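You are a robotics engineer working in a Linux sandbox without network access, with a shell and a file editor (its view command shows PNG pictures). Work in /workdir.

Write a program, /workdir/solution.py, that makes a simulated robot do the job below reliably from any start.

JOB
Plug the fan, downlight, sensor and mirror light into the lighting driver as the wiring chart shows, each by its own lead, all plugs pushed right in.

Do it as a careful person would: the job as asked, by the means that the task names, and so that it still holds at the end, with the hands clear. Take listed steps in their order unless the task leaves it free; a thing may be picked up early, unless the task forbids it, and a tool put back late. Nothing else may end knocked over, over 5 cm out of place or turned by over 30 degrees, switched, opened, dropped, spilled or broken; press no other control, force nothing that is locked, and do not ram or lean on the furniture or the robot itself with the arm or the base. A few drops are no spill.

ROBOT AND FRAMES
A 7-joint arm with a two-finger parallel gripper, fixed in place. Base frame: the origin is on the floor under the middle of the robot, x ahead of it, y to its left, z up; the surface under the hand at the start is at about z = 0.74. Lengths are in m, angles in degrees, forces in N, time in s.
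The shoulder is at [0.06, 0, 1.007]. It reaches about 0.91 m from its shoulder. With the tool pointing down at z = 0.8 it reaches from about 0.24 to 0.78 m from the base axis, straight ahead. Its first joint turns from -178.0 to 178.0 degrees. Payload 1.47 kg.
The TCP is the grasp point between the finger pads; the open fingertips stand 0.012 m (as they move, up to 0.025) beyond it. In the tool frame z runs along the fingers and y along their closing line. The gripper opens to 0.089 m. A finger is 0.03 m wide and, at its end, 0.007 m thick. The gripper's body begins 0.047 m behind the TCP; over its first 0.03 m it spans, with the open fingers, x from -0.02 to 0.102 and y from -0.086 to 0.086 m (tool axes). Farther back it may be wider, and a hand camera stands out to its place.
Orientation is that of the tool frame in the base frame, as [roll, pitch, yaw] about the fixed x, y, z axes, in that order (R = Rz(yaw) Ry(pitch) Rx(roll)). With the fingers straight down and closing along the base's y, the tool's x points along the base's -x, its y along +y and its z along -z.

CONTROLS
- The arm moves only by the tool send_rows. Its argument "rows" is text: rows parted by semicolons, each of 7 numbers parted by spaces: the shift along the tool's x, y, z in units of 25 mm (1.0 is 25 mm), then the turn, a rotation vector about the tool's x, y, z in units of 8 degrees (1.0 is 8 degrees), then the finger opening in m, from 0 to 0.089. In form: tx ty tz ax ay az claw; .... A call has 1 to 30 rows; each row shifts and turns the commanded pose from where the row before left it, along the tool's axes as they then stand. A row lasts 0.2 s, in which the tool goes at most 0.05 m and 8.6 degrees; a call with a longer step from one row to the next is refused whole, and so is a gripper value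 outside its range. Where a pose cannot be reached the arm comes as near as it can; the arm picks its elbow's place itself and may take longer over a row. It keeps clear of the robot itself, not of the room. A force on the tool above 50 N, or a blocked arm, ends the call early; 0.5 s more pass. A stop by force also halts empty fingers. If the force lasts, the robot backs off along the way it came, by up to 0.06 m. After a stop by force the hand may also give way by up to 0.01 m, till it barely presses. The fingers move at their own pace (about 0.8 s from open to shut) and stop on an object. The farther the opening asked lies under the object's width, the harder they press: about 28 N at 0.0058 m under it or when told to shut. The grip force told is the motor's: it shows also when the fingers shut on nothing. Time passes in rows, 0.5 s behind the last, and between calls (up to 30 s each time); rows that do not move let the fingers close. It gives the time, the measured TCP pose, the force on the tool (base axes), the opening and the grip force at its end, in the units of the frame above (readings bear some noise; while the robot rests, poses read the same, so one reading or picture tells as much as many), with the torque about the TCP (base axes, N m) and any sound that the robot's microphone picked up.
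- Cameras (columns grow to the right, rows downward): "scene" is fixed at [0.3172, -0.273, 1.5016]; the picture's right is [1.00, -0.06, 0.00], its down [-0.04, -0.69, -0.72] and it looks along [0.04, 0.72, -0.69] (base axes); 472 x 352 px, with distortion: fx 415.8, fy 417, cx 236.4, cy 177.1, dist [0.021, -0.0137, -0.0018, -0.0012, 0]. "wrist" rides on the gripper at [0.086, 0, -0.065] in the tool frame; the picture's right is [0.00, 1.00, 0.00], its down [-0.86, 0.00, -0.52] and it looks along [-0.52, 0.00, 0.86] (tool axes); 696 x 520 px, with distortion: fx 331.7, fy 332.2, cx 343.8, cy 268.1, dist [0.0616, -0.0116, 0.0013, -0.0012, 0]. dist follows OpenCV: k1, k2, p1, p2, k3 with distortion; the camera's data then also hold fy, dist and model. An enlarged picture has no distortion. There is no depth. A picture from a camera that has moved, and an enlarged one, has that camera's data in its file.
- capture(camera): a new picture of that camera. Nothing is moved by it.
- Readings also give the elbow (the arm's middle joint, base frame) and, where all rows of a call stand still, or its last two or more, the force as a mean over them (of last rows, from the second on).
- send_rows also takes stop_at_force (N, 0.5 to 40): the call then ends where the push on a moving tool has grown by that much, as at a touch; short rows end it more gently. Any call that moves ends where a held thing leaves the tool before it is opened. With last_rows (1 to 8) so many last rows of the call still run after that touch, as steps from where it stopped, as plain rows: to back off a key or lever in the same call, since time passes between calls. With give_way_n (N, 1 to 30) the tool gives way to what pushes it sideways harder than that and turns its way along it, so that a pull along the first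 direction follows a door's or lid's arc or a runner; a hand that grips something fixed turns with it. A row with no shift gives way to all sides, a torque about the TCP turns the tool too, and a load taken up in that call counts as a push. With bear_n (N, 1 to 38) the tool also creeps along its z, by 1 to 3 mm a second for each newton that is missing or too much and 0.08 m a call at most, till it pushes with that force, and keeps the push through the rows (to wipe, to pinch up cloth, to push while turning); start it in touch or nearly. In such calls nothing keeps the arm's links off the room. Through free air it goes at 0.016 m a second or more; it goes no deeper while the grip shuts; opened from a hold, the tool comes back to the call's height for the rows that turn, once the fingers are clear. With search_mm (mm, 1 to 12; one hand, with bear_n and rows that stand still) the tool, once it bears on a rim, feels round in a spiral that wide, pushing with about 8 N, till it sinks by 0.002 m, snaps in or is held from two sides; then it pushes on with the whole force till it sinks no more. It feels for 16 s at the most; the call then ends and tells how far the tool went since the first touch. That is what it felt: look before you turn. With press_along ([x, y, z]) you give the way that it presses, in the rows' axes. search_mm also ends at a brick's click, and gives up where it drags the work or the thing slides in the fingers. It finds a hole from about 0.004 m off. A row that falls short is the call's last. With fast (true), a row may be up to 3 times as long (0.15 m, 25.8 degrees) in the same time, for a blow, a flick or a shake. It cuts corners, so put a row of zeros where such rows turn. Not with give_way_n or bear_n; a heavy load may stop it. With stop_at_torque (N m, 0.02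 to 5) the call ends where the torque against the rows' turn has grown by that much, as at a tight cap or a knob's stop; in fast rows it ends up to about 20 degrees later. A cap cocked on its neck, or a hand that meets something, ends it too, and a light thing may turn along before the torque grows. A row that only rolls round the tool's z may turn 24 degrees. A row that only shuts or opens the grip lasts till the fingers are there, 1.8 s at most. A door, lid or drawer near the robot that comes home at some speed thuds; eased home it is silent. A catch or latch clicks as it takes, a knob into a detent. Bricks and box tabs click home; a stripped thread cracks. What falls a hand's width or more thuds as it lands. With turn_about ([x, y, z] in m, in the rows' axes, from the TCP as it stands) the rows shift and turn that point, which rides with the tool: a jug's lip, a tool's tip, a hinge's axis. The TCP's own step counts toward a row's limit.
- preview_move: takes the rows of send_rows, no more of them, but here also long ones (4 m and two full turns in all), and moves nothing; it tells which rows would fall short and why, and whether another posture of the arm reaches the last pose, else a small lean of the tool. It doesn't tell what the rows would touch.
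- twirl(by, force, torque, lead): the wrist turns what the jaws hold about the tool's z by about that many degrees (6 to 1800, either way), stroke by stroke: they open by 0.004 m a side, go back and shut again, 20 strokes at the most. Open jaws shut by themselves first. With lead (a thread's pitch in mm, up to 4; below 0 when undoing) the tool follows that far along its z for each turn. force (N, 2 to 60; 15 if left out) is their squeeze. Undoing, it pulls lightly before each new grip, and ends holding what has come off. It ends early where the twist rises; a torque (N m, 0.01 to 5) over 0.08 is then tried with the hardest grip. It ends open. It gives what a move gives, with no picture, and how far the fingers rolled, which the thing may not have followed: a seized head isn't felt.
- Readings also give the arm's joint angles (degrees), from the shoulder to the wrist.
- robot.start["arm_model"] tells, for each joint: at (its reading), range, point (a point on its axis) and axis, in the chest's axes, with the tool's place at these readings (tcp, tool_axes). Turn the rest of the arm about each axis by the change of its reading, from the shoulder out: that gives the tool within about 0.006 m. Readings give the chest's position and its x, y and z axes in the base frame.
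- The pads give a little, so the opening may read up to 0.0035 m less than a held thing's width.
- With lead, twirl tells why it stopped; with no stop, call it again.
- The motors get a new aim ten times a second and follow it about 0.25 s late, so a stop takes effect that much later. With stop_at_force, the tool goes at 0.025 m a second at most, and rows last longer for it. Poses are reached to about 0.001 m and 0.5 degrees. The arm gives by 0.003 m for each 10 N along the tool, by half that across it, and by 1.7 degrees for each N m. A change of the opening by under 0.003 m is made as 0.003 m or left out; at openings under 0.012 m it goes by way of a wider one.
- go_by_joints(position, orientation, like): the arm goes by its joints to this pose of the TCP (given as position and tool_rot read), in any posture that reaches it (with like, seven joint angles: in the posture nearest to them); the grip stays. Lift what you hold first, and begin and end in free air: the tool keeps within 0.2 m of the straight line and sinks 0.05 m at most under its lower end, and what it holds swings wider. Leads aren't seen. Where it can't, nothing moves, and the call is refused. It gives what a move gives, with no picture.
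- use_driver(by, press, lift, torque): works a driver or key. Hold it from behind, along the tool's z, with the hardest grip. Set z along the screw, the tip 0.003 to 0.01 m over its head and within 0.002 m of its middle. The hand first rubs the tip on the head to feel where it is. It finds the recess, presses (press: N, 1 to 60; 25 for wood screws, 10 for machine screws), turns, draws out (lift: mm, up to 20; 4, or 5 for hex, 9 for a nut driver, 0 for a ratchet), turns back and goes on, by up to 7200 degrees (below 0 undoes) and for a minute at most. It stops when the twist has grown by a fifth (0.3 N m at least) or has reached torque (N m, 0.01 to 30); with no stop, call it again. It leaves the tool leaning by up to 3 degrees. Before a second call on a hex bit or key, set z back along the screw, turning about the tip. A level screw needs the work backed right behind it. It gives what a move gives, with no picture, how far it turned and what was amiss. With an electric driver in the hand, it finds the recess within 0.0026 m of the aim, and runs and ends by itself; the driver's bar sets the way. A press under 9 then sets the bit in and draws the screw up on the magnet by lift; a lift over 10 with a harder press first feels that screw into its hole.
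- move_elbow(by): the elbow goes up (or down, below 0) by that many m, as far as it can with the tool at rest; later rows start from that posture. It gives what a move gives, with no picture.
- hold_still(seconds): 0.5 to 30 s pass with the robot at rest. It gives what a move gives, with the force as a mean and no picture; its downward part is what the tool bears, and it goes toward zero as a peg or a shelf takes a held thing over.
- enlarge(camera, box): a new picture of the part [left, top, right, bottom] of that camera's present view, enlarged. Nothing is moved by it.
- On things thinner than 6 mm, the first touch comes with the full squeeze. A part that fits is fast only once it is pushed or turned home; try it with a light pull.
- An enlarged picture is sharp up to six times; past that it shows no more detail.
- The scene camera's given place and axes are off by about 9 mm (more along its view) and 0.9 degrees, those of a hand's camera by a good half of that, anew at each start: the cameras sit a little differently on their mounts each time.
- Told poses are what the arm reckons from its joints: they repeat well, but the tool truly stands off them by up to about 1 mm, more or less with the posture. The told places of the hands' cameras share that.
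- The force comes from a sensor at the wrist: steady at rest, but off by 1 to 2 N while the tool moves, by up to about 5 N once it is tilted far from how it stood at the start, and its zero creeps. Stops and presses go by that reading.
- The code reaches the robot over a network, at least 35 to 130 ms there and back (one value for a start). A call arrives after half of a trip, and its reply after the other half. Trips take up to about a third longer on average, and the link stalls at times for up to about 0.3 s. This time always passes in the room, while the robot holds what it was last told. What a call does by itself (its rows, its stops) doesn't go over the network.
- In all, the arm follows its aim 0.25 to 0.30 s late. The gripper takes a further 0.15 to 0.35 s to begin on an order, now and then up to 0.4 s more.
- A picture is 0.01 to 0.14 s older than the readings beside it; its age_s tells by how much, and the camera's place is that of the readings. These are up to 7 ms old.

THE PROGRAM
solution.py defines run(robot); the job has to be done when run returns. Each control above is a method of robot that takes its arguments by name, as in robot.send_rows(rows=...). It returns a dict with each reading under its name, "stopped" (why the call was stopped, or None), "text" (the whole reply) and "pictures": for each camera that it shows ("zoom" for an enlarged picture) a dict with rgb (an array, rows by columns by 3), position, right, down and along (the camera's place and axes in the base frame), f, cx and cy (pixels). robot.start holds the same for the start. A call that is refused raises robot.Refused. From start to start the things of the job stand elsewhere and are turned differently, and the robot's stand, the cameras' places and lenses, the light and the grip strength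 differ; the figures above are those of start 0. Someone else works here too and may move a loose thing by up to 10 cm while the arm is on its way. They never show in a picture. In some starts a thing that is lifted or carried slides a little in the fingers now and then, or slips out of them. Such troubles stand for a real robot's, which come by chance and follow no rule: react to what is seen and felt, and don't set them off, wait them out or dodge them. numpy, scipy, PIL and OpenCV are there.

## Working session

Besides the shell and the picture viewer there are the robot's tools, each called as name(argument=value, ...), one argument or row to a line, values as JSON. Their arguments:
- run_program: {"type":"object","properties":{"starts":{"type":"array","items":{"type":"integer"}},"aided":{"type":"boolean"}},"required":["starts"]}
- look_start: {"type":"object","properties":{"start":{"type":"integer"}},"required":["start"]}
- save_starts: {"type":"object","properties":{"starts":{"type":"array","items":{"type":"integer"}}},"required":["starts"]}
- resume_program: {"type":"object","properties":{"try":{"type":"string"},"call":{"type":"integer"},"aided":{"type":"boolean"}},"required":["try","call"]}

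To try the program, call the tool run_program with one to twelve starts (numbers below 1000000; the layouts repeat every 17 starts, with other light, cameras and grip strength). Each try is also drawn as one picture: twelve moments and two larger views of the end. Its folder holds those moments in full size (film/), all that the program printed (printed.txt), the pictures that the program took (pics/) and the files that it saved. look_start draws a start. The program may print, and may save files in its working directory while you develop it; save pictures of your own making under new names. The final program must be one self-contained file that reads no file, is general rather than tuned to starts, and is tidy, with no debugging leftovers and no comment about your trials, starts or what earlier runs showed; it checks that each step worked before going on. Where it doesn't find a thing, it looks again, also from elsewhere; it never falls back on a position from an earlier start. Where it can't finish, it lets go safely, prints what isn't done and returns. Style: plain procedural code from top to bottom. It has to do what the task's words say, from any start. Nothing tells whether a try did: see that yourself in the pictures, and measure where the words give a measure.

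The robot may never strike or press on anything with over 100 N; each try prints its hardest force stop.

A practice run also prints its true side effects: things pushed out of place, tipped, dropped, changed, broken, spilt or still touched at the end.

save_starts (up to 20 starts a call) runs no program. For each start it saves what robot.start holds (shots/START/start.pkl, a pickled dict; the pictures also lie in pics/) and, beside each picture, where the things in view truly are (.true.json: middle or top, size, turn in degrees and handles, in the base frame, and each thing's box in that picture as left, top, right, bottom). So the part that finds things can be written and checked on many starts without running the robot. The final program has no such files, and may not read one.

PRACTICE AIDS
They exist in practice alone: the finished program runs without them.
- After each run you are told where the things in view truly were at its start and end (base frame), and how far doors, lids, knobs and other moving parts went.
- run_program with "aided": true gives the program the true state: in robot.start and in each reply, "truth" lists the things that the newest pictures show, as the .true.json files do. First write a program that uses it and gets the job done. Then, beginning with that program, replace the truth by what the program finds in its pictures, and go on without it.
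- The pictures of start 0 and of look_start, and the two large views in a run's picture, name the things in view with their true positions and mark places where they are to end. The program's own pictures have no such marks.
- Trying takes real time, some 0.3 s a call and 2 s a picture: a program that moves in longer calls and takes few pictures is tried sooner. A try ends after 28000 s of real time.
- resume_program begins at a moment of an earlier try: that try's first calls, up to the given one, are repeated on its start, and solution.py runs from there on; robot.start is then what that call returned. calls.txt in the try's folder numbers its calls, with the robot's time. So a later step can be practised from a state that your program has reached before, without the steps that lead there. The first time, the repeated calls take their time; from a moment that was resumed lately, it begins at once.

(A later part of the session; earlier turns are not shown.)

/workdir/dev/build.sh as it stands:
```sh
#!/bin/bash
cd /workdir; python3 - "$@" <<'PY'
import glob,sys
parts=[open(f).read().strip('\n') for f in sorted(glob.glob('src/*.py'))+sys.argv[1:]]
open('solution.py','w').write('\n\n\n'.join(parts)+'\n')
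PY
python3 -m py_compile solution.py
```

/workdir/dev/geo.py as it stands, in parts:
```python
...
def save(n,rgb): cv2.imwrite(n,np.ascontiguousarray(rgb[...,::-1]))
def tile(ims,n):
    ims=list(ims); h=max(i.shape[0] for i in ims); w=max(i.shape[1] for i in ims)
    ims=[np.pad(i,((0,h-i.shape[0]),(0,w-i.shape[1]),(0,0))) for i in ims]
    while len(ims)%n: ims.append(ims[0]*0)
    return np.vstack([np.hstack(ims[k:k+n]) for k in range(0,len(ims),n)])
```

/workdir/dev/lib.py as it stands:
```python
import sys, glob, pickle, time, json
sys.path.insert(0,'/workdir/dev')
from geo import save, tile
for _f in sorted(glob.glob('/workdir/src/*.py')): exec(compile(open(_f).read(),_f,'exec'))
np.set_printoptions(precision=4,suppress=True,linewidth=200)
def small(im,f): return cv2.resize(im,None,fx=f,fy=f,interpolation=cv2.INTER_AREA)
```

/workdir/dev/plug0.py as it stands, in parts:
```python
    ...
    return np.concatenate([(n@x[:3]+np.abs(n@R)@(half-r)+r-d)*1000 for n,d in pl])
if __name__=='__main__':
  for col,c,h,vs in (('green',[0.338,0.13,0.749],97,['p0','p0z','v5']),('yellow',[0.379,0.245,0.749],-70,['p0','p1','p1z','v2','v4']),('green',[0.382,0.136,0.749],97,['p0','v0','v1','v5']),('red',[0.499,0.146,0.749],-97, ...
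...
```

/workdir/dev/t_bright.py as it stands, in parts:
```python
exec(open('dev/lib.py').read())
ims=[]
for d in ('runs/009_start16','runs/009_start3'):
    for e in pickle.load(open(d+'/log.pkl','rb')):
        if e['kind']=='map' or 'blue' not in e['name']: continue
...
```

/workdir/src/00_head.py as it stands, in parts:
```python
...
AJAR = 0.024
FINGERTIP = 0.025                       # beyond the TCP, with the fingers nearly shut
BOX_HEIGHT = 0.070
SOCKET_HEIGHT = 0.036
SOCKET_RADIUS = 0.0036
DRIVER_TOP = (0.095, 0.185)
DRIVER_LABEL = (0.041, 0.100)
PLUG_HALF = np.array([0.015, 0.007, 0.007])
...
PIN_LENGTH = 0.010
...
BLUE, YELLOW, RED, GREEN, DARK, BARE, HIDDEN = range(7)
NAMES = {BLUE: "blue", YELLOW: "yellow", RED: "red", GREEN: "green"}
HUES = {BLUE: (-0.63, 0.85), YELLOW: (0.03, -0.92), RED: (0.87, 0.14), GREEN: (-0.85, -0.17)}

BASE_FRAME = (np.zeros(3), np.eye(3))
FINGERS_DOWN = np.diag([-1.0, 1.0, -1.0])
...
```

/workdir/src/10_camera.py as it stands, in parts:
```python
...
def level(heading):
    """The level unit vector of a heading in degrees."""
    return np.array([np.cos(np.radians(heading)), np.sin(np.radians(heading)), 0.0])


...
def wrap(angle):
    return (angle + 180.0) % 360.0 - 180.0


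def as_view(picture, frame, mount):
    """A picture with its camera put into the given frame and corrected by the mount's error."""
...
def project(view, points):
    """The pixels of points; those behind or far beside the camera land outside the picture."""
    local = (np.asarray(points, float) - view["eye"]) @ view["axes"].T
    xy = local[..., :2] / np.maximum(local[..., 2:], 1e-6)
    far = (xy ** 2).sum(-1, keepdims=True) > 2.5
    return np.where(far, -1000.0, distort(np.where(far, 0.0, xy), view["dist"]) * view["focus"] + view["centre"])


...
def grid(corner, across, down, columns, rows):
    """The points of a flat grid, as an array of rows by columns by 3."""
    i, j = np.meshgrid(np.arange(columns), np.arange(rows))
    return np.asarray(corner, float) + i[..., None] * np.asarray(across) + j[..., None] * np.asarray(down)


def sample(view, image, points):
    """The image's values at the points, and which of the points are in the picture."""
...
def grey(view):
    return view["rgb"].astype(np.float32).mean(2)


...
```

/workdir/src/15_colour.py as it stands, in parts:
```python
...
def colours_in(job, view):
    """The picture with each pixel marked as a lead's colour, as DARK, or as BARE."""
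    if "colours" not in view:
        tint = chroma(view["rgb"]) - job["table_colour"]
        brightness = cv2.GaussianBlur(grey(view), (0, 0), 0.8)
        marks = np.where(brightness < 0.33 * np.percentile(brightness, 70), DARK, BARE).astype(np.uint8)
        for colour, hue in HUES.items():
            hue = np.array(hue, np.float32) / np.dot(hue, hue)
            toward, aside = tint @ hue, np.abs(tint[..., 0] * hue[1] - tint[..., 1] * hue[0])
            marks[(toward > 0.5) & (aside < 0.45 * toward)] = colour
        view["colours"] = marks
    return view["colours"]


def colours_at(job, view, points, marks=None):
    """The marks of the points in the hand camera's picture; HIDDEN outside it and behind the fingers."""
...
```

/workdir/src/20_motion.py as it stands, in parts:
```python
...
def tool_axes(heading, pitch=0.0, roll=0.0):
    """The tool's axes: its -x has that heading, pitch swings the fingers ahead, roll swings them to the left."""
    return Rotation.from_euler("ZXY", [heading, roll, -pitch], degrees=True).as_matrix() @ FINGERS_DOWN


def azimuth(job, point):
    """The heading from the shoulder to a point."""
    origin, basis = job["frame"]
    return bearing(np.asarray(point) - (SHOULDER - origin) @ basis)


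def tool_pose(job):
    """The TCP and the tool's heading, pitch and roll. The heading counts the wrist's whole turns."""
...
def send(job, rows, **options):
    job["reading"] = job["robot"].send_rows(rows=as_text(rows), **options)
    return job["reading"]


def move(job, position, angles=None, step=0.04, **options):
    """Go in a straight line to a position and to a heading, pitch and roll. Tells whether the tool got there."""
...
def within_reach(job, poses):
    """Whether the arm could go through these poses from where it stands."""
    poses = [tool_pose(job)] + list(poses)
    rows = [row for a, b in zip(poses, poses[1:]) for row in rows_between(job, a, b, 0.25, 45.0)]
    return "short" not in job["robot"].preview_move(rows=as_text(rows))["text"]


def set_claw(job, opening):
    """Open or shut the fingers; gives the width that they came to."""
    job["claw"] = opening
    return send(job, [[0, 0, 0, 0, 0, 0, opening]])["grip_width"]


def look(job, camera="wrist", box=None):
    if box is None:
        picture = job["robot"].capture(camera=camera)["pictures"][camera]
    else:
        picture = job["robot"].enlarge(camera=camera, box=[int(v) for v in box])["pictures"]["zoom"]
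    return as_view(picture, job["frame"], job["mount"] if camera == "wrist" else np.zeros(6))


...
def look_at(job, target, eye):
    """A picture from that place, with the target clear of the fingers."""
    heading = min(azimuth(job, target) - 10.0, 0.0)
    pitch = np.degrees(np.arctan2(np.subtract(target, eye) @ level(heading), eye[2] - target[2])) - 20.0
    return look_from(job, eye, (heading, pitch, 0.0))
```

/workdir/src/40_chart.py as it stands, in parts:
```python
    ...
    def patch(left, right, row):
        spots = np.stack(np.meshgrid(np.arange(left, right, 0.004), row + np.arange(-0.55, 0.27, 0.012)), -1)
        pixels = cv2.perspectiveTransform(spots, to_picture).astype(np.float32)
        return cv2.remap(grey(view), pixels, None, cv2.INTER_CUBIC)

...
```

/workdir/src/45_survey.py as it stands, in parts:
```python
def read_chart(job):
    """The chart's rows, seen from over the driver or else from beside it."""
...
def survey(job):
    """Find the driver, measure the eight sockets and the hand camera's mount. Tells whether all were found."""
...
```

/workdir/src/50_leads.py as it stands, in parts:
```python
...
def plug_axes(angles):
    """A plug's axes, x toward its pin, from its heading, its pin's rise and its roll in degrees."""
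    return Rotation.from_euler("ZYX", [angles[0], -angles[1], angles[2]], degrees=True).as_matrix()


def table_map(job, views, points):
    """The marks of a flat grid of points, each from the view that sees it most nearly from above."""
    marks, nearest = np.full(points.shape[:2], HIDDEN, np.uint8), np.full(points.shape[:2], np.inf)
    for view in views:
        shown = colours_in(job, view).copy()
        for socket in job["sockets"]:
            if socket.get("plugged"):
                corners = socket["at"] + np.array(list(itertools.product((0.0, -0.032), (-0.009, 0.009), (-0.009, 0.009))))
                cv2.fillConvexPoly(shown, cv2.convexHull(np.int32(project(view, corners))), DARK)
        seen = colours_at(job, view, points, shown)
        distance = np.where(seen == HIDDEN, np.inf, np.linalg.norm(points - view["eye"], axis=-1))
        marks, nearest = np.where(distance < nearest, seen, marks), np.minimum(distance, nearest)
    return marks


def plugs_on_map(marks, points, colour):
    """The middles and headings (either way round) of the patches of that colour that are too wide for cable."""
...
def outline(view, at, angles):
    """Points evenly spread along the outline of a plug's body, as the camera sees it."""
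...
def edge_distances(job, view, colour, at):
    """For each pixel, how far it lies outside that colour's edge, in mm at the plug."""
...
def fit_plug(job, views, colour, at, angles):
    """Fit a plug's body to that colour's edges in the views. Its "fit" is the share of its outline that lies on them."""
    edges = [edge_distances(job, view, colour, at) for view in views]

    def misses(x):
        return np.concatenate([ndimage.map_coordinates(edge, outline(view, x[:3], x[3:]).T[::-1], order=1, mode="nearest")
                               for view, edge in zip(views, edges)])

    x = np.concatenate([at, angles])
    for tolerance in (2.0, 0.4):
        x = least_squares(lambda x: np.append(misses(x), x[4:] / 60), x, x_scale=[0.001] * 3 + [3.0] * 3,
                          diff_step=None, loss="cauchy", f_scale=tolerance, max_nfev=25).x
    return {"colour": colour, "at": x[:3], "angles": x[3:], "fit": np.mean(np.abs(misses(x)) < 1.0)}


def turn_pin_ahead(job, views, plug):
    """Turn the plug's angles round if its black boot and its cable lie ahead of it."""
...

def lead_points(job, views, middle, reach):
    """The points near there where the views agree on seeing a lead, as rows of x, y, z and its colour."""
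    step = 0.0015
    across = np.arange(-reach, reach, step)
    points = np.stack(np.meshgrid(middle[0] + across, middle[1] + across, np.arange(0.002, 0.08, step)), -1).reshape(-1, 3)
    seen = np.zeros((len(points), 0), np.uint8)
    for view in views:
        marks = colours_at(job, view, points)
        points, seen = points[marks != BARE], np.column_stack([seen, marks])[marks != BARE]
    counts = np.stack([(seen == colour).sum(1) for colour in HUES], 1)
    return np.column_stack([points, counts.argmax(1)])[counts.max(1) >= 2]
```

View /workdir/view/a.png

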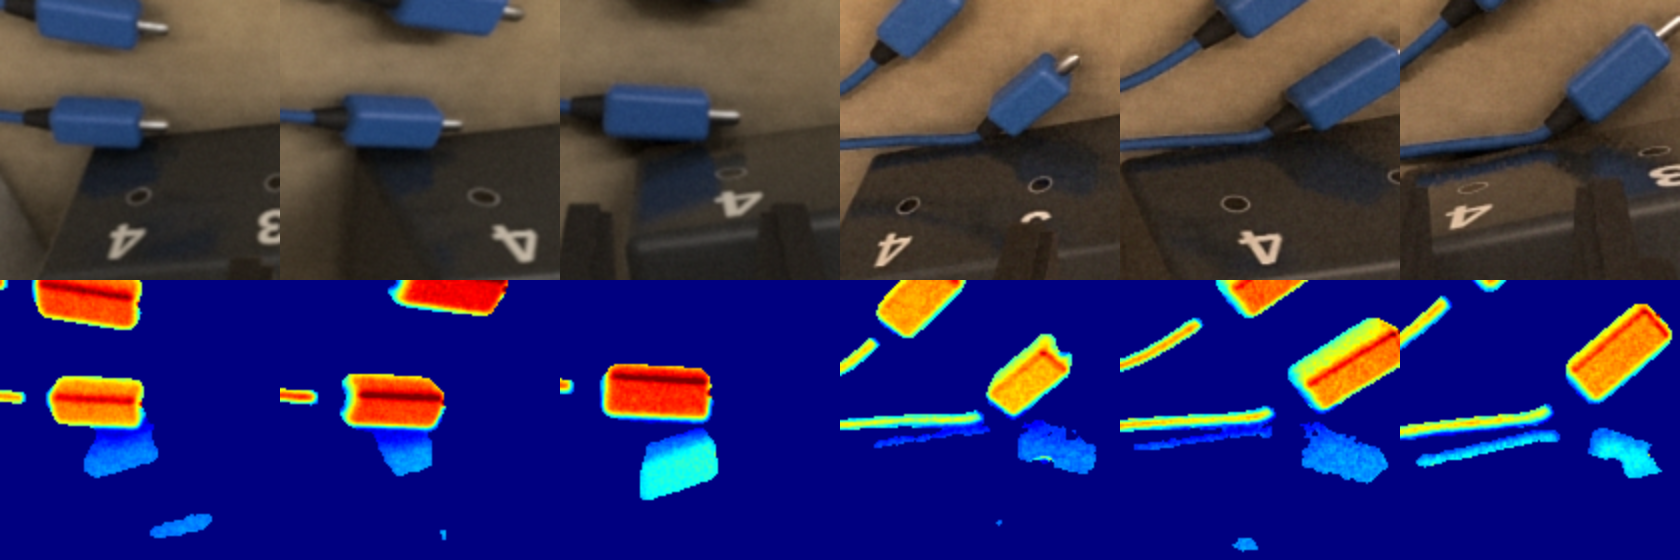

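```bash
cd /workdir && python3 - <<'EOF'
s=open('src/00_head.py').read()
s=s.replace('''GREEN: (-0.85, -0.17)}
''','''GREEN: (-0.85, -0.17)}
DIMMEST = {BLUE: 0.30, YELLOW: 0.55, RED: 0.42, GREEN: 0.27}        # anything dimmer is its glow or its reflection
''')
s=s.replace("BOX_HEIGHT = 0.070\n","BOX_HEIGHT = 0.070\nCARRY_HEIGHT = 0.10\nTRAVEL_HEIGHT = 0.15\n")
open('src/00_head.py','w').write(s)
s=open('src/15_colour.py').read()
s=s.replace('''        brightness = cv2.GaussianBlur(grey(view), (0, 0), 0.8)
        marks = np.where(brightness < 0.33 * np.percentile(brightness, 70), DARK, BARE).astype(np.uint8)
''','''        brightness = cv2.GaussianBlur(view["rgb"].max(2).astype(np.float32), (0, 0), 0.8)
        brightness /= np.percentile(brightness, 70)
        marks = np.where(brightness < 0.33, DARK, BARE).astype(np.uint8)
''').replace("marks[(toward > 0.5) & (aside < 0.45 * toward)] = colour","marks[(toward > 0.5) & (aside < 0.45 * toward) & (brightness > DIMMEST[colour])] = colour")
open('src/15_colour.py','w').write(s)
s=open('src/50_leads.py').read()
s=s[:s.index("def lead_points")]+'''def lead_points(job, views, middle, reach):
    """The leads near there, at the heights on which the views agree, as rows of x, y, z and colour."""
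    step = 0.0015
    across = np.arange(-reach, reach, step)
    points = np.stack(np.meshgrid(middle[0] + across, middle[1] + across, np.arange(-0.0085, 0.07, step)), -1)
    seen = np.stack([colours_at(job, view, points) for view in views])
    found = []
    for colour in HUES:
        agreed = ((seen == colour) | (seen == HIDDEN)).all(0) & ((seen == colour).sum(0) >= 2) & (points[..., 0] < 0)
        support = ndimage.gaussian_filter(agreed.astype(np.float32), (1.7, 1.7, 1.3))
        best = points[agreed & (support == support.max(2, keepdims=True)) & (support > 0.06)]
        found.append(np.column_stack([best, np.full(len(best), colour)]))
    return np.concatenate(found)


def look_over_table(job):
    """Map the table in front of the boxes."""
    views = [look_at(job, np.array([-0.11, y, 0.0]), np.array([-0.17, y, 0.36]))
             for y in np.array([0.24, 0.0, -0.24]) * (1 if tool_pose(job)[0][1] > 0 else -1)]
    points = grid([0.04, 0.55, PLUG_HALF[2]], [0, -0.001, 0], [-0.001, 0, 0], 1100, 320)
    marks = table_map(job, views, points)
    note(job, "map", views=[v["told"] for v in views], marks=marks)
    return marks, points


def look_closely(job, spot):
    """Three views of a spot on the table; the last is from nearly straight above."""
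    side = 0.1 if tool_pose(job)[0][1] > spot[1] else -0.1
    eyes = ([spot[0] - 0.11, spot[1] + side, 0.19], [spot[0] - 0.11, spot[1] - side, 0.19], [min(spot[0], -0.05), spot[1], 0.23])
    return [look_at(job, spot, np.array(eye)) for eye in eyes]


def measure_plug(job, views, colour, spot):
    """The pose of that colour's plug next to the spot; None if there is none or it can't be made out."""
    points = grid([spot[0] + 0.07, spot[1] + 0.07, PLUG_HALF[2]], [0, -0.001, 0], [-0.001, 0, 0], 140, 140)
    patches = plugs_on_map(table_map(job, views[-1:], points), points, colour)
    if not patches:
        return None
    middle, heading = min(patches, key=lambda patch: np.linalg.norm(patch[0] - spot))
    for rise, swing in ((0.0, 0), (0.01, 0), (0.0, 90), (0.022, 0)):
        plug = fit_plug(job, views, colour, middle + [0, 0, rise], [heading + swing, 0, 0])
        if plug["fit"] > 0.6:
            turn_pin_ahead(job, views, plug)
            if plug["at"][2] < PLUG_HALF[2] + 0.0013 and abs(plug["angles"][1]) < 6:
                plug["at"][2], plug["angles"][1] = PLUG_HALF[2], 0.0
            return plug
    return None
'''
s=s.replace('''        seen = colours_at(job, view, points, shown)
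''','''        seen = colours_at(job, view, points, shown)
        seen[(points[..., 0] > 0.002) & (np.abs(points[..., 1]) < DRIVER_TOP[1] / 2 + 0.01)] = HIDDEN
''').replace("diff_step=None, ","")
open('src/50_leads.py','w').write(s)
s=open('src/20_motion.py').read()
s=s.replace("pitch = np.degrees(np.arctan2(np.subtract(target, eye) @ level(heading), eye[2] - target[2])) - 20.0","pitch = 0.7 * np.degrees(np.arctan2(np.subtract(target, eye) @ level(heading), eye[2] - target[2])) - 12.0")
open('src/20_motion.py','w').write(s)
EOF
cat > src/60_grasp.py <<'EOF'
# ---------------------------------------------------------------- choosing a grip

def box_points():
    """Points on the front and the top of the row of boxes, and on the fans, domes and tubes that stand on them."""
    profile = [(0.0, z) for z in np.arange(0, 0.071, 0.005)] + [(x, 0.071) for x in np.arange(0, 0.1, 0.005)]
    fittings = [(x, 0.080) for x in np.arange(0.008, 0.03, 0.005)] + [(0.032, z) for z in np.arange(0.08, 0.118, 0.005)] \
        + [(x, 0.117) for x in np.arange(0.032, 0.1, 0.005)]
    return np.array([(x, y, z) for y in np.arange(-0.39, 0.39, 0.005)
                     for x, z in profile + (fittings if abs(y) > DRIVER_TOP[1] / 2 + 0.03 else [])])


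def hand_gaps(position, angles, opening, points):
    """How far each point is from the hand, which is taken as solid between its fingers; below 0 inside it."""
    local = (points - position) @ tool_axes(*angles)
    x, y, up = local[:, 0], np.abs(local[:, 1]) - opening / 2, FINGERTIP - local[:, 2]
    gaps = np.full(len(points), np.inf)
    for above, front, back, side in HAND:
        outside = np.stack([np.maximum(front - x, x - back), y - side, above - up])
        gaps = np.minimum(gaps, np.linalg.norm(np.maximum(outside, 0), axis=0) + np.minimum(outside.max(0), 0))
    return gaps


def grip_pose(centre, heading, grip, floor):
    """The TCP and angles that put the fingertips round a thing, but no part of them lower than the floor."""
    flip = -1 if grip["turn"] == -180 else 1
    angles = np.array([heading + grip["turn"], flip * grip["lean"], flip * grip["roll"]], float)
    axes = tool_axes(*angles)
    droop = FINGER_WIDTH / 2 * abs(axes[2, 0]) + (grip["opening"] / 2 + FINGER_END) * abs(axes[2, 1])
    beyond = min(0.006, (centre[2] - floor - droop) / -axes[2, 2])
    return centre - level(heading) * grip["back"] + axes[:, 2] * (beyond - FINGERTIP), angles, beyond


def socket_pose(plug, grip, socket, gap, roll=0.0):
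    """The TCP and angles at which the held plug points at the socket, its body that far from the socket's face."""
    aim = Rotation.from_euler("x", roll, degrees=True).as_matrix() @ plug_axes([*plug["angles"][:2], grip["roll"]]).T
    heading, roll, pitch = Rotation.from_matrix(aim @ tool_axes(*grip["angles"]) @ FINGERS_DOWN).as_euler("ZXY", degrees=True)
    position = socket["at"] - [PLUG_HALF[0] + gap, 0, 0] + aim @ (grip["position"] - plug["at"])
    return position, np.array([grip["turn"] + wrap(heading - grip["turn"]), -pitch, roll])


def other_than(plug, points):
    """The lead points that aren't the plug's own body or the start of its own cable."""
    local = (points[:, :3] - plug["at"]) @ plug_axes([*plug["angles"][:2], 0])
    own = (points[:, 3] == plug["colour"]) & (np.abs(local[:, 0] + 0.012) < 0.033) & (np.abs(local[:, 1]) < 0.0115)
    return points[~own, :3]


def clear_grips(plug, points, choices):
    """Those of the grips that keep the hand off the boxes and the other leads, with their poses, the best first."""
    boxes = box_points()
    boxes = boxes[np.abs(boxes[:, 1] - plug["at"][1]) < 0.13]
    grips = []
    for grip, floor in itertools.product(choices, (0.0015, 0.0048)):
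        position, angles, beyond = grip_pose(plug["at"], plug["angles"][0], grip, floor)
        if beyond < -0.0012 or hand_gaps(position, angles, grip["opening"], boxes).min() < 0.002:
            continue
        raised = points[points[:, 2] > floor - 0.0005]
        touch = np.clip(0.003 - hand_gaps(position, angles, grip["opening"], raised), 0, None).sum() / 0.03
        if touch < 1:
            cost = grip["cost"] + 3 * touch + 200 * max(0.0, 0.005 - beyond)
            grips.append({**grip, "position": position, "angles": angles, "beyond": beyond, "touch": touch, "cost": cost})
    return sorted(grips, key=lambda grip: grip["cost"])


def hover(grip):
    return grip["position"] - 0.075 * tool_axes(*grip["angles"])[:, 2], grip["angles"]


def wrist_strain(job, position, angles):
    """By how many degrees the last joint would be past its end if the elbow didn't give way."""
    return max(0.0, abs(angles[0] - azimuth(job, position) + 180.0) - 175.0)


def plan_plugging(job, plug, points, socket):
    """A grip in which the plug can be picked up and pushed into the socket; None if there is none."""
    choices = [{"turn": turn, "lean": lean, "roll": roll, "back": back, "opening": opening,
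                "cost": lean / 12 + abs(roll) / 8 + (turn == -180) + abs(back - 0.007) * 150 + (AJAR - opening) * 100}
               for turn in (0, -180, -360) for lean in (0, 10, 20) for roll in (0, 10, -10)
               for back in (0.007, 0.003, 0.012) for opening in (AJAR, 0.02)]
    boxes, plans = box_points(), []
    for grip in clear_grips(plug, other_than(plug, points), choices):
        for roll in (0, 15, -15) if not socket["is_port"] else (0,):
            seated = socket_pose(plug, grip, socket, 0.0, roll)
            strain = max(wrist_strain(job, *seated), wrist_strain(job, grip["position"], grip["angles"]))
            if strain < 60 and hand_gaps(*seated, AJAR, boxes).min() > 0.002:
                plans.append((grip["cost"] + abs(roll) / 10 + strain / 30, roll, grip, seated))
    tried = set()
    for _, roll, grip, seated in sorted(plans, key=lambda plan: plan[0]):
        posture = (grip["turn"], grip["lean"], grip["roll"], roll)
        if posture not in tried and len(tried) < 25:
            tried.add(posture)
            if within_reach(job, [hover(grip), (grip["position"], grip["angles"]), hover(grip),
                                  (seated[0] + [-0.03, 0, 0.04], seated[1]), (seated[0] + [0.006, 0, 0], seated[1])]):
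                return {**grip, "socket_roll": roll}
    return None
EOF
cat >> src/00_head.py <<'EOF'

# The hand as blocks, each from some height over the fingertips on: that height, its least and greatest tool x,
# and how far it stands out beyond a finger's pad.
FINGER_WIDTH, FINGER_END = 0.030, 0.007
HAND = ((0.0, -0.015, 0.015, 0.007), (0.016, -0.015, 0.015, 0.014), (0.040, -0.017, 0.017, 0.020),
        (0.050, -0.019, 0.019, 0.028), (0.058, -0.020, 0.020, 0.036), (0.064, -0.020, 0.020, 0.051),
        (0.071, -0.022, 0.103, 0.040), (0.095, -0.040, 0.103, 0.051))
EOF
cat > src/70_act.py <<'EOF'
# ---------------------------------------------------------------- handling the plugs

def rise(job, height=TRAVEL_HEIGHT, **options):
    """Go straight up to that height, if the tool is lower."""
    position = tool_pose(job)[0]
    return position[2] >= height or move(job, [position[0], position[1], height], **options)


def let_go(job):
    """Open the fingers and draw them back along their own length."""
    set_claw(job, AJAR)
    position, angles = tool_pose(job)
    move(job, position - 0.07 * tool_axes(*angles)[:, 2])
    rise(job)


def reach_for(job, grip):
    """Bring the hand over a grip."""
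    position, angles = hover(grip)
    job["claw"] = grip["opening"]
    return move(job, [position[0], position[1], TRAVEL_HEIGHT], angles) and move(job, position, angles)


def close_on(job, grip):
    """Lower the hand into a grip, gently, and shut it. Gives the width held, or None if the hand met something."""
    move(job, grip["position"] - 0.035 * tool_axes(*grip["angles"])[:, 2], grip["angles"], step=0.02)
    move(job, grip["position"], grip["angles"], step=0.004, stop_at_force=4)
    if np.linalg.norm(tool_pose(job)[0] - grip["position"]) > 0.0035:
        return None
    return set_claw(job, 0.0)


def pick_up(job, plug, grip):
    """Take the plug, provided that it still lies where it was measured."""
    if not reach_for(job, grip):
        return False
    view = look(job)
    edge = edge_distances(job, view, plug["colour"], plug["at"])
    misses = ndimage.map_coordinates(edge, outline(view, plug["at"], plug["angles"]).T[::-1], order=1, mode="nearest")
    note(job, "hover", views=[view["told"]], plug=plug, share=np.mean(np.abs(misses) < 1.5))
    if np.mean(np.abs(misses) < 1.5) < 0.5:
        return False
    width = close_on(job, grip)
    say("   width", width, (tool_pose(job)[0] - grip["position"]) * 1000)
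    if width is None or abs(width - 2 * PLUG_HALF[1]) > 0.002:
        let_go(job)
        return False
    grip["position"], grip["angles"] = tool_pose(job)
    return True


def carry(job, position, angles):
    """Take what the hand holds up, over and down to a pose, stopping if its lead catches."""
    start = tool_pose(job)[0]
    options = {"step": 0.03}
    return (move(job, [min(start[0], -0.06), start[1], CARRY_HEIGHT], **options)
            and move(job, [min(position[0], -0.06), position[1], CARRY_HEIGHT], angles, **options)
            and move(job, position, angles, **options))


def plug_in(job, plug, grip, socket):
    """Carry the held plug to the socket and push it home. Tells whether it went in."""
    position, angles = socket_pose(plug, grip, socket, PIN_LENGTH + 0.006, grip["socket_roll"])
    note(job, "hand", views=[look(job, box=[250, 270, 440, 470])["told"]], plug=plug, grip=dict(grip), pose=tool_pose(job))
    if not carry(job, position - [0.015, 0, 0], angles):
        say("   carry failed", job["reading"]["text"])
        return False
    move(job, position, angles, step=0.005)
    note(job, "hand", views=[look(job, box=[250, 270, 440, 470])["told"]], plug=plug, grip=dict(grip), pose=tool_pose(job))
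    move(job, position + [0.018, 0, 0], angles, step=0.001, stop_at_force=4)
    touch = tool_pose(job)[0] - position - [0.016, 0, 0]
    ahead = [float(v) for v in tool_axes(*tool_pose(job)[1])[0]]
    reading = send(job, [[0.0] * 7] * 3, bear_n=20, search_mm=4, press_along=ahead)
    end = tool_pose(job)[0] - position - [0.016, 0, 0]
    say("   touch", touch * 1000, "end", end * 1000, tool_pose(job)[1] - angles, "snap" in reading["text"], reading["stopped"][:70])
    return end[0] > -0.003
EOF
cat > dev/common.py <<'EOF'
import pickle, time
LOG=[]; TXT=open('log.txt','w')
np.set_printoptions(precision=3,suppress=True,linewidth=200)
def note(job,kind,**k):
    LOG.append(dict(kind=kind,frame=job['frame'],mount=job['mount'],table_colour=job.get('table_colour'),plugged=[s['at'] for s in job['sockets'] if s.get('plugged')],time=job['reading']['time_s'],**k))
def say(*a): print(*[np.round(x,1) if isinstance(x,np.ndarray) else round(x,4) if isinstance(x,float) else x for x in a],file=TXT,flush=True)
def dump(): pickle.dump(LOG,open('log.pkl','wb'))
def new_job(robot):
    pic=robot.start['pictures']['wrist']
    R=Rotation.from_euler('xyz',robot.start['tool_rot'],degrees=True).as_matrix()
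    return {'robot':robot,'reading':robot.start,'frame':BASE_FRAME,'mount':np.zeros(6),'claw':AJAR,'eye':(np.array(pic['position'])-robot.start['position'])@R,'sockets':[]}
EOF
cat > dev/run_naive.py <<'EOF'
def run(robot):
    try: work(robot)
    finally: dump()
def work(robot):
    job=new_job(robot); t=time.time()
    assert survey(job); wiring=read_chart(job); done=0
    for colour,first in ((RED,'N'),(BLUE,'N'),(GREEN,'F'),(YELLOW,'F')):
        socks=sorted(wiring[colour],key=lambda s:-s['at'][1]); left_pins=colour in (BLUE,GREEN)
        todo=[socks[1],socks[0]] if left_pins else socks     # N, F
        h0=None
        for k in range(2):
            marks,points=look_over_table(job)
            seeds=sorted(plugs_on_map(marks,points,colour)[:2-k],key=lambda s:-s[0][0])
            if len(seeds)<2-k: say(NAMES[colour],'not found'); break
            which=(first=='F') if k==0 else (first=='N')
            spot=seeds[int(which) if k==0 else 0][0]; socket=todo[int(which)]
            views=look_closely(job,spot); plug=measure_plug(job,views,colour,spot); P=lead_points(job,views,spot,0.06)
            note(job,'close',views=[v['told'] for v in views],at=spot,colour=colour,plug=plug,points=P)
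            if plug is None: say(NAMES[colour],'not measured'); break
            if k: plug['angles'][0]=h0/2+wrap(plug['angles'][0]-h0/2)
            h0=plug['angles'][0]
            t1=time.time(); grip=plan_plugging(job,plug,P,socket)
            say(NAMES[colour],k,plug['at']*1000,plug['angles'],round(plug['fit'],2),round(plug['votes'],2),'->',round(socket['at'][1],3),grip and {q:round(float(grip[q]),3) for q in ('turn','lean','roll','back','opening','socket_roll','beyond','touch')},round(time.time()-t1))
            if grip is None or not pick_up(job,plug,grip): rise(job); break
            ok=plug_in(job,plug,grip,socket); let_go(job)
            if not ok: break
            socket['plugged']=True; done+=1
    look_over_table(job); print(done,'in',round(time.time()-t))
EOF
dev/build.sh dev/common.py dev/run_naive.py
```

```text
(no output)
```

run_program(
  starts=[7,5,8,12],
  aided=true,
)

```text
start 7: the program crashed; ended at 75 s after 50 calls; force stops 0; side effects: lv red lead b is still touched; picture: runs/010_start7/film.png
truly, at the start (base frame, m): blue lead middle [0.427, 0.327, 0.743]; blue plug middle [0.342, 0.446, 0.747], turned 14.0 degrees; blue plug middle [0.38, 0.467, 0.747], turned 95.0 degrees; yellow lead middle [0.133, 0.482, 0.743]; yellow plug middle [0.242, 0.383, 0.747], turned -141.0 degrees; yellow plug middle [0.266, 0.42, 0.747], turned -132.0 degrees; red lead middle [0.199, 0.616, 0.743]; red plug middle [0.297, 0.507, 0.747], turned 47.0 degrees; red plug middle [0.325, 0.541, 0.747], turned 84.0 degrees; green lead middle [0.453, 0.183, 0.743]; green plug middle [0.355, 0.294, 0.747], turned 169.0 degrees; green plug middle [0.39, 0.314, 0.747], turned -76.0 degrees
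truly, at the end (base frame, m): blue lead middle [0.427, 0.327, 0.743]; blue plug middle [0.342, 0.446, 0.747], turned 14.0 degrees; blue plug middle [0.38, 0.467, 0.747], turned 95.0 degrees; yellow lead middle [0.133, 0.482, 0.743]; yellow plug middle [0.242, 0.383, 0.747], turned -141.0 degrees; yellow plug middle [0.266, 0.42, 0.747], turned -132.0 degrees; red lead middle [0.065, 0.626, 0.749]; red plug middle [0.219, 0.571, 0.747], turned -30.0 degrees; red plug middle [0.169, 0.756, 0.776], turned -42.0 degrees; green lead middle [0.453, 0.183, 0.743]; green plug middle [0.355, 0.294, 0.747], turned 169.0 degrees; green plug middle [0.39, 0.314, 0.747], turned -76.0 degrees; wiring chart middle [0.598, 0.694, 0.873], turned -43.0 degrees
Traceback (most recent call last):
  File "solution.py", line 838, in run
    try: work(robot)
         ~~~~^^^^^^^
  File "solution.py", line 861, in work
    ok=plug_in(job,plug,grip,socket); let_go(job)
  File "solution.py", line 820, in plug_in
    say("   touch", touch * 1000, "end", end * 1000, tool_pose(job)[1] - angles, "snap" in reading["text"], reading["stopped"][:70])
                                                                                                            ~~~~~~~~~~~~~~~~~~^^^^^
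TypeError: 'NoneType' object is not subscriptable

start 5: the program ran to its end; ended at 266 s after 178 calls; force stops 0; side effects: none; picture: runs/010_start5/film.png
truly, at the start (base frame, m): blue lead middle [0.48, -0.071, 0.743]; blue plug middle [0.411, 0.051, 0.747], turned 166.0 degrees; blue plug middle [0.447, 0.075, 0.747], turned 108.0 degrees; yellow lead middle [0.304, 0.372, 0.743]; yellow plug middle [0.338, 0.229, 0.747], turned -158.0 degrees; yellow plug middle [0.379, 0.245, 0.747], turned 68.0 degrees; red lead middle [0.468, 0.292, 0.743]; red plug middle [0.456, 0.151, 0.747], turned 60.0 degrees; red plug middle [0.499, 0.146, 0.747], turned 90.0 degrees; green lead middle [0.378, -0.012, 0.743]; green plug middle [0.338, 0.13, 0.747], turned -113.0 degrees; green plug middle [0.382, 0.136, 0.747], turned -164.0 degrees
truly, at the end (base frame, m): blue lead middle [0.375, 0.145, 0.75]; blue plug middle [0.489, 0.257, 0.751], turned 11.0 degrees; blue plug middle [0.509, 0.159, 0.777], turned -154.0 degrees; yellow lead middle [0.373, 0.01, 0.757]; yellow plug middle [0.509, -0.09, 0.777], turned 12.0 degrees; yellow plug middle [0.509, 0.113, 0.777], turned -2.0 degrees; red lead middle [0.468, 0.292, 0.743]; red plug middle [0.456, 0.151, 0.747], turned 68.0 degrees; red plug middle [0.499, 0.146, 0.747], turned -45.0 degrees; green lead middle [0.377, -0.011, 0.743]; green plug middle [0.338, 0.13, 0.747], turned 91.0 degrees; green plug middle [0.381, 0.136, 0.747], turned 179.0 degrees
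4 in 251

start 8: the program crashed; ended at 87 s after 51 calls; force stops 0; side effects: lv red lead b is still touched; picture: runs/010_start8/film.png
truly, at the start (base frame, m): blue lead middle [0.577, 0.145, 0.743]; blue plug middle [0.479, 0.253, 0.747], turned -30.0 degrees; blue plug middle [0.512, 0.279, 0.747], turned 116.0 degrees; yellow lead middle [0.167, 0.446, 0.745]; yellow plug middle [0.243, 0.314, 0.747], turned 95.0 degrees; yellow plug middle [0.259, 0.344, 0.747], turned -64.0 degrees; red lead middle [0.223, 0.437, 0.743]; red plug middle [0.343, 0.356, 0.747], turned 154.0 degrees; red plug middle [0.364, 0.392, 0.747], turned 126.0 degrees; green lead middle [0.546, 0.121, 0.744]; green plug middle [0.416, 0.185, 0.747], turned -49.0 degrees; green plug middle [0.436, 0.222, 0.747], turned -78.0 degrees
truly, at the end (base frame, m): blue lead middle [0.577, 0.145, 0.743]; blue plug middle [0.479, 0.253, 0.747], turned -30.0 degrees; blue plug middle [0.512, 0.279, 0.747], turned 116.0 degrees; yellow lead middle [0.129, 0.411, 0.744]; yellow plug middle [0.245, 0.313, 0.747], turned -130.0 degrees; yellow plug middle [0.256, 0.35, 0.747], turned -79.0 degrees; red lead middle [0.153, 0.47, 0.749]; red plug middle [0.324, 0.366, 0.747], turned 43.0 degrees; red plug middle [0.206, 0.651, 0.777], turned -17.0 degrees; green lead middle [0.546, 0.121, 0.744]; green plug middle [0.416, 0.185, 0.747], turned -49.0 degrees; green plug middle [0.436, 0.222, 0.747], turned -78.0 degrees; wiring chart middle [0.537, 0.688, 0.873], turned -50.0 degrees
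Traceback (most recent call last):
  File "solution.py", line 838, in run
    try: work(robot)
         ~~~~^^^^^^^
  File "solution.py", line 861, in work
    ok=plug_in(job,plug,grip,socket); let_go(job)
  File "solution.py", line 820, in plug_in
    say("   touch", touch * 1000, "end", end * 1000, tool_pose(job)[1] - angles, "snap" in reading["text"], reading["stopped"][:70])
                                                                                                            ~~~~~~~~~~~~~~~~~~^^^^^
TypeError: 'NoneType' object is not subscriptable

start 12: the program ran to its end; ended at 282 s after 202 calls; force stops 0; side effects: none; picture: runs/010_start12/film.png
truly, at the start (base frame, m): blue lead middle [0.522, 0.106, 0.743]; blue plug middle [0.438, 0.227, 0.747], turned -20.0 degrees; blue plug middle [0.477, 0.247, 0.747], turned -43.0 degrees; yellow lead middle [0.184, 0.401, 0.743]; yellow plug middle [0.257, 0.273, 0.747], turned -133.0 degrees; yellow plug middle [0.292, 0.3, 0.747], turned 60.0 degrees; red lead middle [0.175, 0.563, 0.743]; red plug middle [0.247, 0.435, 0.747], turned 35.0 degrees; red plug middle [0.282, 0.462, 0.747], turned 71.0 degrees; green lead middle [0.419, 0.012, 0.734]; green plug middle [0.378, 0.153, 0.747], turned -28.0 degrees; green plug middle [0.422, 0.159, 0.747], turned -10.0 degrees
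truly, at the end (base frame, m): blue lead middle [0.406, 0.299, 0.748]; blue plug middle [0.294, 0.254, 0.747], turned 150.0 degrees; blue plug middle [0.354, 0.437, 0.777], turned -123.0 degrees; yellow lead middle [0.353, 0.247, 0.756]; yellow plug middle [0.53, 0.262, 0.777], turned 28.0 degrees; yellow plug middle [0.386, 0.405, 0.777], turned 56.0 degrees; red lead middle [0.175, 0.563, 0.743]; red plug middle [0.247, 0.435, 0.747], turned 35.0 degrees; red plug middle [0.282, 0.462, 0.747], turned 71.0 degrees; green lead middle [0.449, 0.159, 0.756]; green plug middle [0.451, 0.34, 0.777], turned -130.0 degrees; green plug middle [0.632, 0.159, 0.777], turned -126.0 degrees
5 in 273
```

```bash
cd /workdir && cat > dev/maps.py <<'EOF'
exec(open('dev/lib.py').read())
import os
def mosaic(e,step=0.002):
    pts=grid([0.05,0.5,0.007],[0,-step,0],[-step,0,0],int(1.0/step),int(0.36/step))
    out=np.zeros(pts.shape,np.uint8); best=np.full(pts.shape[:2],np.inf)
    job=dict(table_colour=e['table_colour'])
    for p in e['views']:
        v=as_view(p,e['frame'],e['mount']); im,ins=sample(v,cv2.GaussianBlur(v['rgb'],(0,0),0.6),pts)
        d=np.where(colours_at(job,v,pts,np.zeros(v['rgb'].shape[:2],np.uint8))==HIDDEN,np.inf,np.linalg.norm(pts-v['eye'],axis=-1))
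        out[d<best]=im[d<best]; best=np.minimum(best,d)
    return out
if __name__=='__main__':
    ims=[]
    for d in sys.argv[1:]:
        L=[e for e in pickle.load(open(d+'/log.pkl','rb')) if e['kind']=='map']
        for k,e in enumerate(L):
            im=mosaic(e); cv2.putText(im,f"{d.split('start')[-1]}:{k} t={e['time']:.0f}",(3,175),0,0.45,(255,255,255),1); ims.append(im)
        while len(ims)%3: ims.append(ims[0]*0)
    save('view/a.png',tile(ims,3))
EOF
for d in runs/010_*; do echo $d; cat $d/log.txt; done; python3 dev/maps.py runs/010_start5 runs/010_start12
```

```text
runs/010_start12
red 0 [-48.4 137.2   7. ] [-97.    0.    3.5] 0.93 1.57 -> 0.325 None 0
blue 0 [ -62.8 -152.8    7. ] [71.6  0.   3.2] 0.94 1.81 -> 0.069 {'turn': -360.0, 'lean': 10.0, 'roll': 0.0, 'back': 0.012, 'opening': 0.024, 'socket_roll': 0.0, 'beyond': 0.003, 'touch': 0.044} 1
   width 0.014 [-0.  -0.2  0.2]
   touch [-8.  -0.3  0.3] end [ 2.3 -0.2  2.1] [-0.1 -3.5 -0.4] True stopped in row 3: it sank and bears again, or is held from two sides; 
blue not found
green 0 [-198.3 -149.3    7. ] [51.8  0.  -3.6] 0.93 1.73 -> -0.069 {'turn': -360.0, 'lean': 0.0, 'roll': 0.0, 'back': 0.007, 'opening': 0.024, 'socket_roll': 0.0, 'beyond': 0.005, 'touch': 0.0} 1
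   width 0.014 [ 0.1  0.2 -0.5]
   touch [-7.2 -0.6 -0.4] end [ 1.2 -0.7  0.6] [-0.3 -2.6  0.6] True stopped in row 3: it sank and bears again, or is held from two sides; 
green 1 [-116.1 -205.1    7. ] [-34.9   0.   -3.4] 0.91 1.81 -> -0.325 {'turn': 0.0, 'lean': 0.0, 'roll': 0.0, 'back': 0.007, 'opening': 0.024, 'socket_roll': 0.0, 'beyond': 0.005, 'touch': 0.0} 2
   width 0.014 [ 0.3 -0.6  0.9]
   touch [-8.3  0.1 -0.2] end [0.6 0.1 0.9] [ 0.1 -2.7  0.2] True stopped in row 3: it sank and bears again, or is held from two sides; 
yellow 0 [-199.9   21.     7. ] [-97.4   0.   -0.8] 0.93 1.54 -> -0.18 {'turn': 0.0, 'lean': 0.0, 'roll': 0.0, 'back': 0.007, 'opening': 0.024, 'socket_roll': 0.0, 'beyond': 0.005, 'touch': 0.0} 1
   width 0.014 [0.1 0.  0.5]
   touch [-8.9 -0.6 -0.2] end [-0.2 -0.6  0.9] [-0.  -2.6  0.3] True stopped in row 3: it sank and bears again, or is held from two sides; 
yellow 1 [-106.3   -4.4    7. ] [-24.1   0.   -3.7] 0.92 1.61 -> 0.023 {'turn': 0.0, 'lean': 0.0, 'roll': 0.0, 'back': 0.012, 'opening': 0.024, 'socket_roll': 0.0, 'beyond': 0.005, 'touch': 0.0} 1
   width 0.014 [ 0.8 -0.5  0.2]
   touch [-7.  -0.2 -0.3] end [ 3.  -0.1  1.2] [ 0.1 -2.6 -0.5] True stopped in row 3: it sank and bears again, or is held from two sides; 
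runs/010_start5
red 0 [-24.7  55.8   7. ] [-97.    0.    2.5] 0.93 1.56 -> 0.325 None 0
blue 0 [-76.5 -14.4   7. ] [124.1   0.   -2.4] 0.97 1.68 -> 0.069 {'turn': -180.0, 'lean': 0.0, 'roll': 0.0, 'back': 0.007, 'opening': 0.024, 'socket_roll': 0.0, 'beyond': 0.005, 'touch': 0.0} 1
   width 0.0141 [ 0.6  0.  -0.5]
   touch [-8.5  0.  -0.1] end [1.8 0.5 1.2] [0.1 3.3 1. ] True stopped in row 3: it sank and bears again, or is held from two sides; 
blue 1 [-128.7    8.2    8.9] [103.8  15.2 -26.5] 0.81 0.92 -> 0.18 {'turn': -360.0, 'lean': 10.0, 'roll': 0.0, 'back': 0.012, 'opening': 0.024, 'socket_roll': 0.0, 'beyond': 0.002, 'touch': 0.081} 1
   width 0.0141 [0.8 0.4 0. ]
   touch [-6.9  0.1  0.1] end [-0.7  0.4 10.7] [ 0.1 -6.8 -0.1] False stopped in row 3: it sank and bears again, or is held from two sides; 
green 0 [-185.4   40.     7. ] [97.6  0.   0.2] 0.84 1.28 -> -0.069 None 0
yellow 0 [-185.7  138.6    7. ] [-68.    0.    2.1] 0.94 1.63 -> -0.18 {'turn': 0.0, 'lean': 0.0, 'roll': 0.0, 'back': 0.007, 'opening': 0.024, 'socket_roll': 0.0, 'beyond': 0.005, 'touch': 0.0} 1
   width 0.0141 [0.1 0.3 0.1]
   touch [-7.3 -0.4  0.3] end [ 1.5 -0.5  1.5] [-0.2 -3.6 -0.4] True stopped in row 3: it sank and bears again, or is held from two sides; 
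yellow 1 [-133.   156.2    7. ] [36.2  0.   0.7] 0.92 1.91 -> 0.023 {'turn': -360.0, 'lean': 0.0, 'roll': 0.0, 'back': 0.007, 'opening': 0.024, 'socket_roll': 0.0, 'beyond': 0.005, 'touch': 0.0} 1
   width 0.0141 [ 0.4 -0.1  0.1]
   touch [-7.2  0.1 -0.1] end [2.  0.2 1.2] [ 0.1 -3.2 -0. ] True stopped in row 3: it sank and bears again, or is held from two sides; 
runs/010_start7
red 0 [-61.2  61.4   7. ] [-84.8   0.   -2.2] 0.92 1.5 -> 0.325 {'turn': 0.0, 'lean': 0.0, 'roll': 10.0, 'back': 0.007, 'opening': 0.024, 'socket_roll': 15.0, 'beyond': -0.001, 'touch': 0.0} 1
   width 0.0143 [0.2 0.6 0.1]
runs/010_start8
red 0 [-89.8  29.5   7. ] [-73.2   0.    3.8] 0.93 1.56 -> 0.325 {'turn': 0.0, 'lean': 0.0, 'roll': 0.0, 'back': 0.007, 'opening': 0.024, 'socket_roll': 0.0, 'beyond': 0.005, 'touch': 0.0} 1
   width 0.014 [1.2 0.2 0.7]
```

View /workdir/view/a.png

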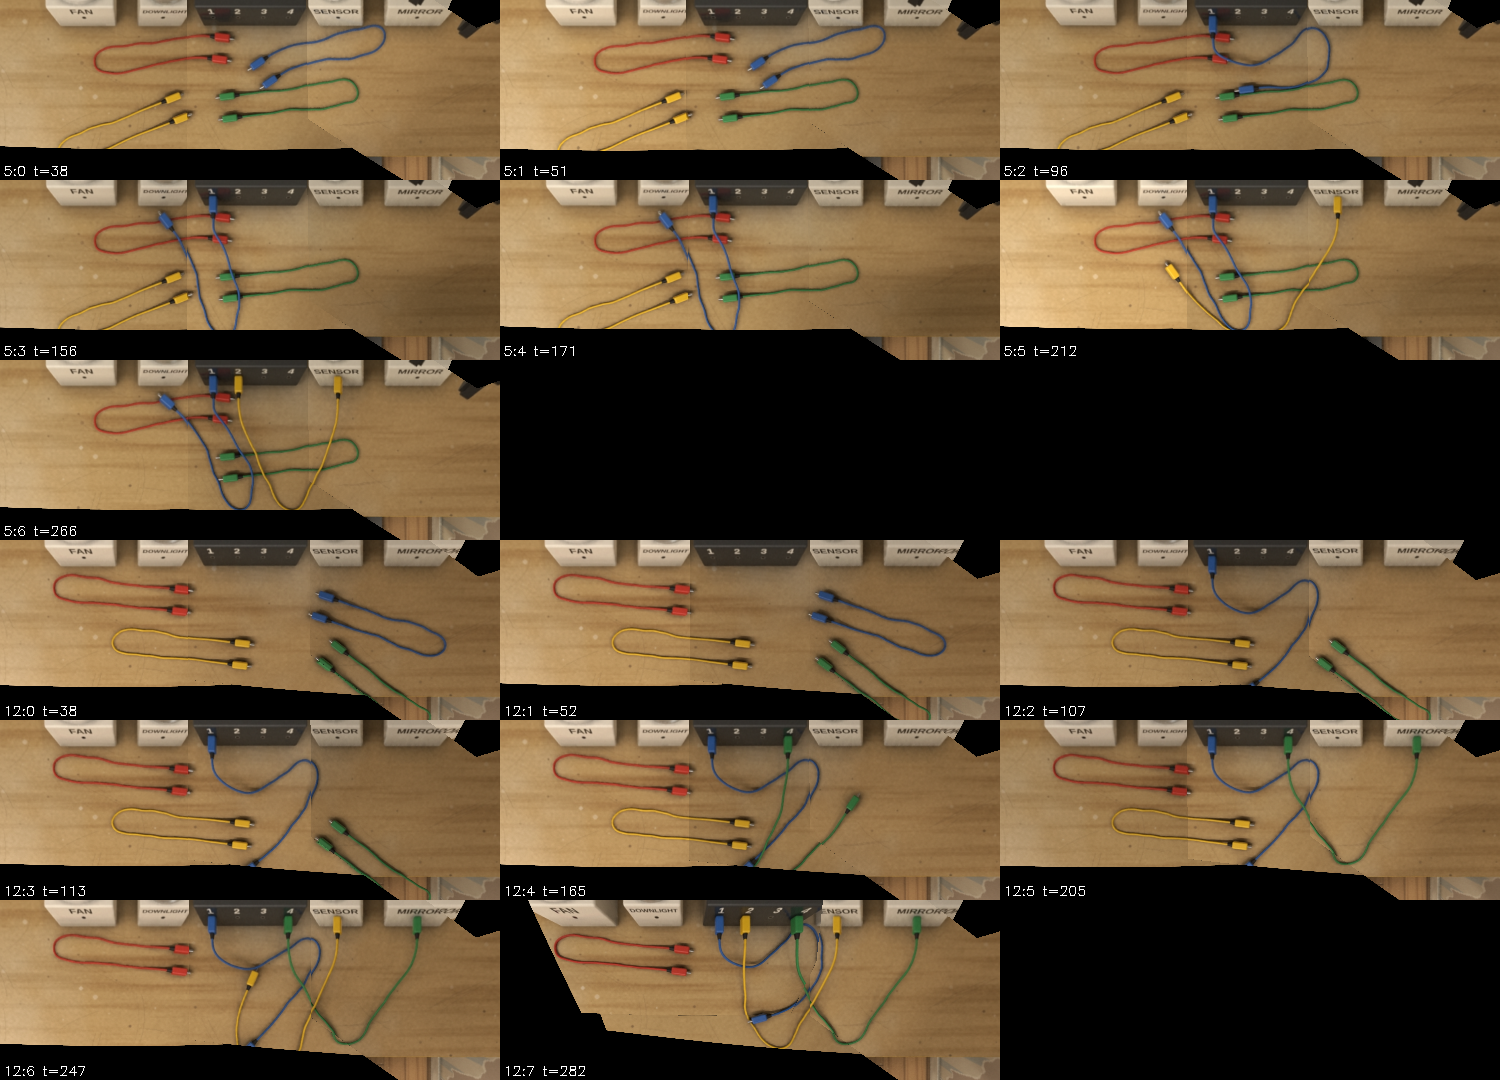

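```bash
cd /workdir && cat > dev/t_hand.py <<'EOF'
exec(open('dev/lib.py').read())
def held(e):
    pl,g=e['plug'],e['grip']; A0=tool_axes(*g['angles']); A1=tool_axes(*e['pose'][1])
    d=(pl['at']-g['position'])@A0; d[1]=0
    R=A1@A0.T@plug_axes([*pl['angles'][:2],g['roll']]); h,p,r=Rotation.from_matrix(R).as_euler('ZYX',degrees=True)
    return e['pose'][0]+A1@d,[h,-p,r]
if __name__=='__main__':
  ims=[]
  for d in sys.argv[1:]:
    for e in pickle.load(open(d+'/log.pkl','rb')):
        if e['kind']!='hand': continue
        v=as_view(e['views'][0],e['frame'],e['mount']); at,an=held(e); im=v['rgb'].copy()
        for q in outline(v,at,an): cv2.circle(im,tuple(q.round().astype(int)),1,(255,255,255),-1)
        tip=project(v,at+plug_axes(an)[:,0]*0.025); cv2.circle(im,tuple(tip.round().astype(int)),2,(255,0,255),-1)
        ims.append(im[60:460,230:470])
  save('view/a.png',tile(ims,8))
EOF
python3 dev/t_hand.py runs/010_start5 runs/010_start7 runs/010_start8 runs/010_start12; tail -3 runs/010_start7/calls.txt runs/010_start8/calls.txt
```

```text
tail: option used in invalid context -- 3
```

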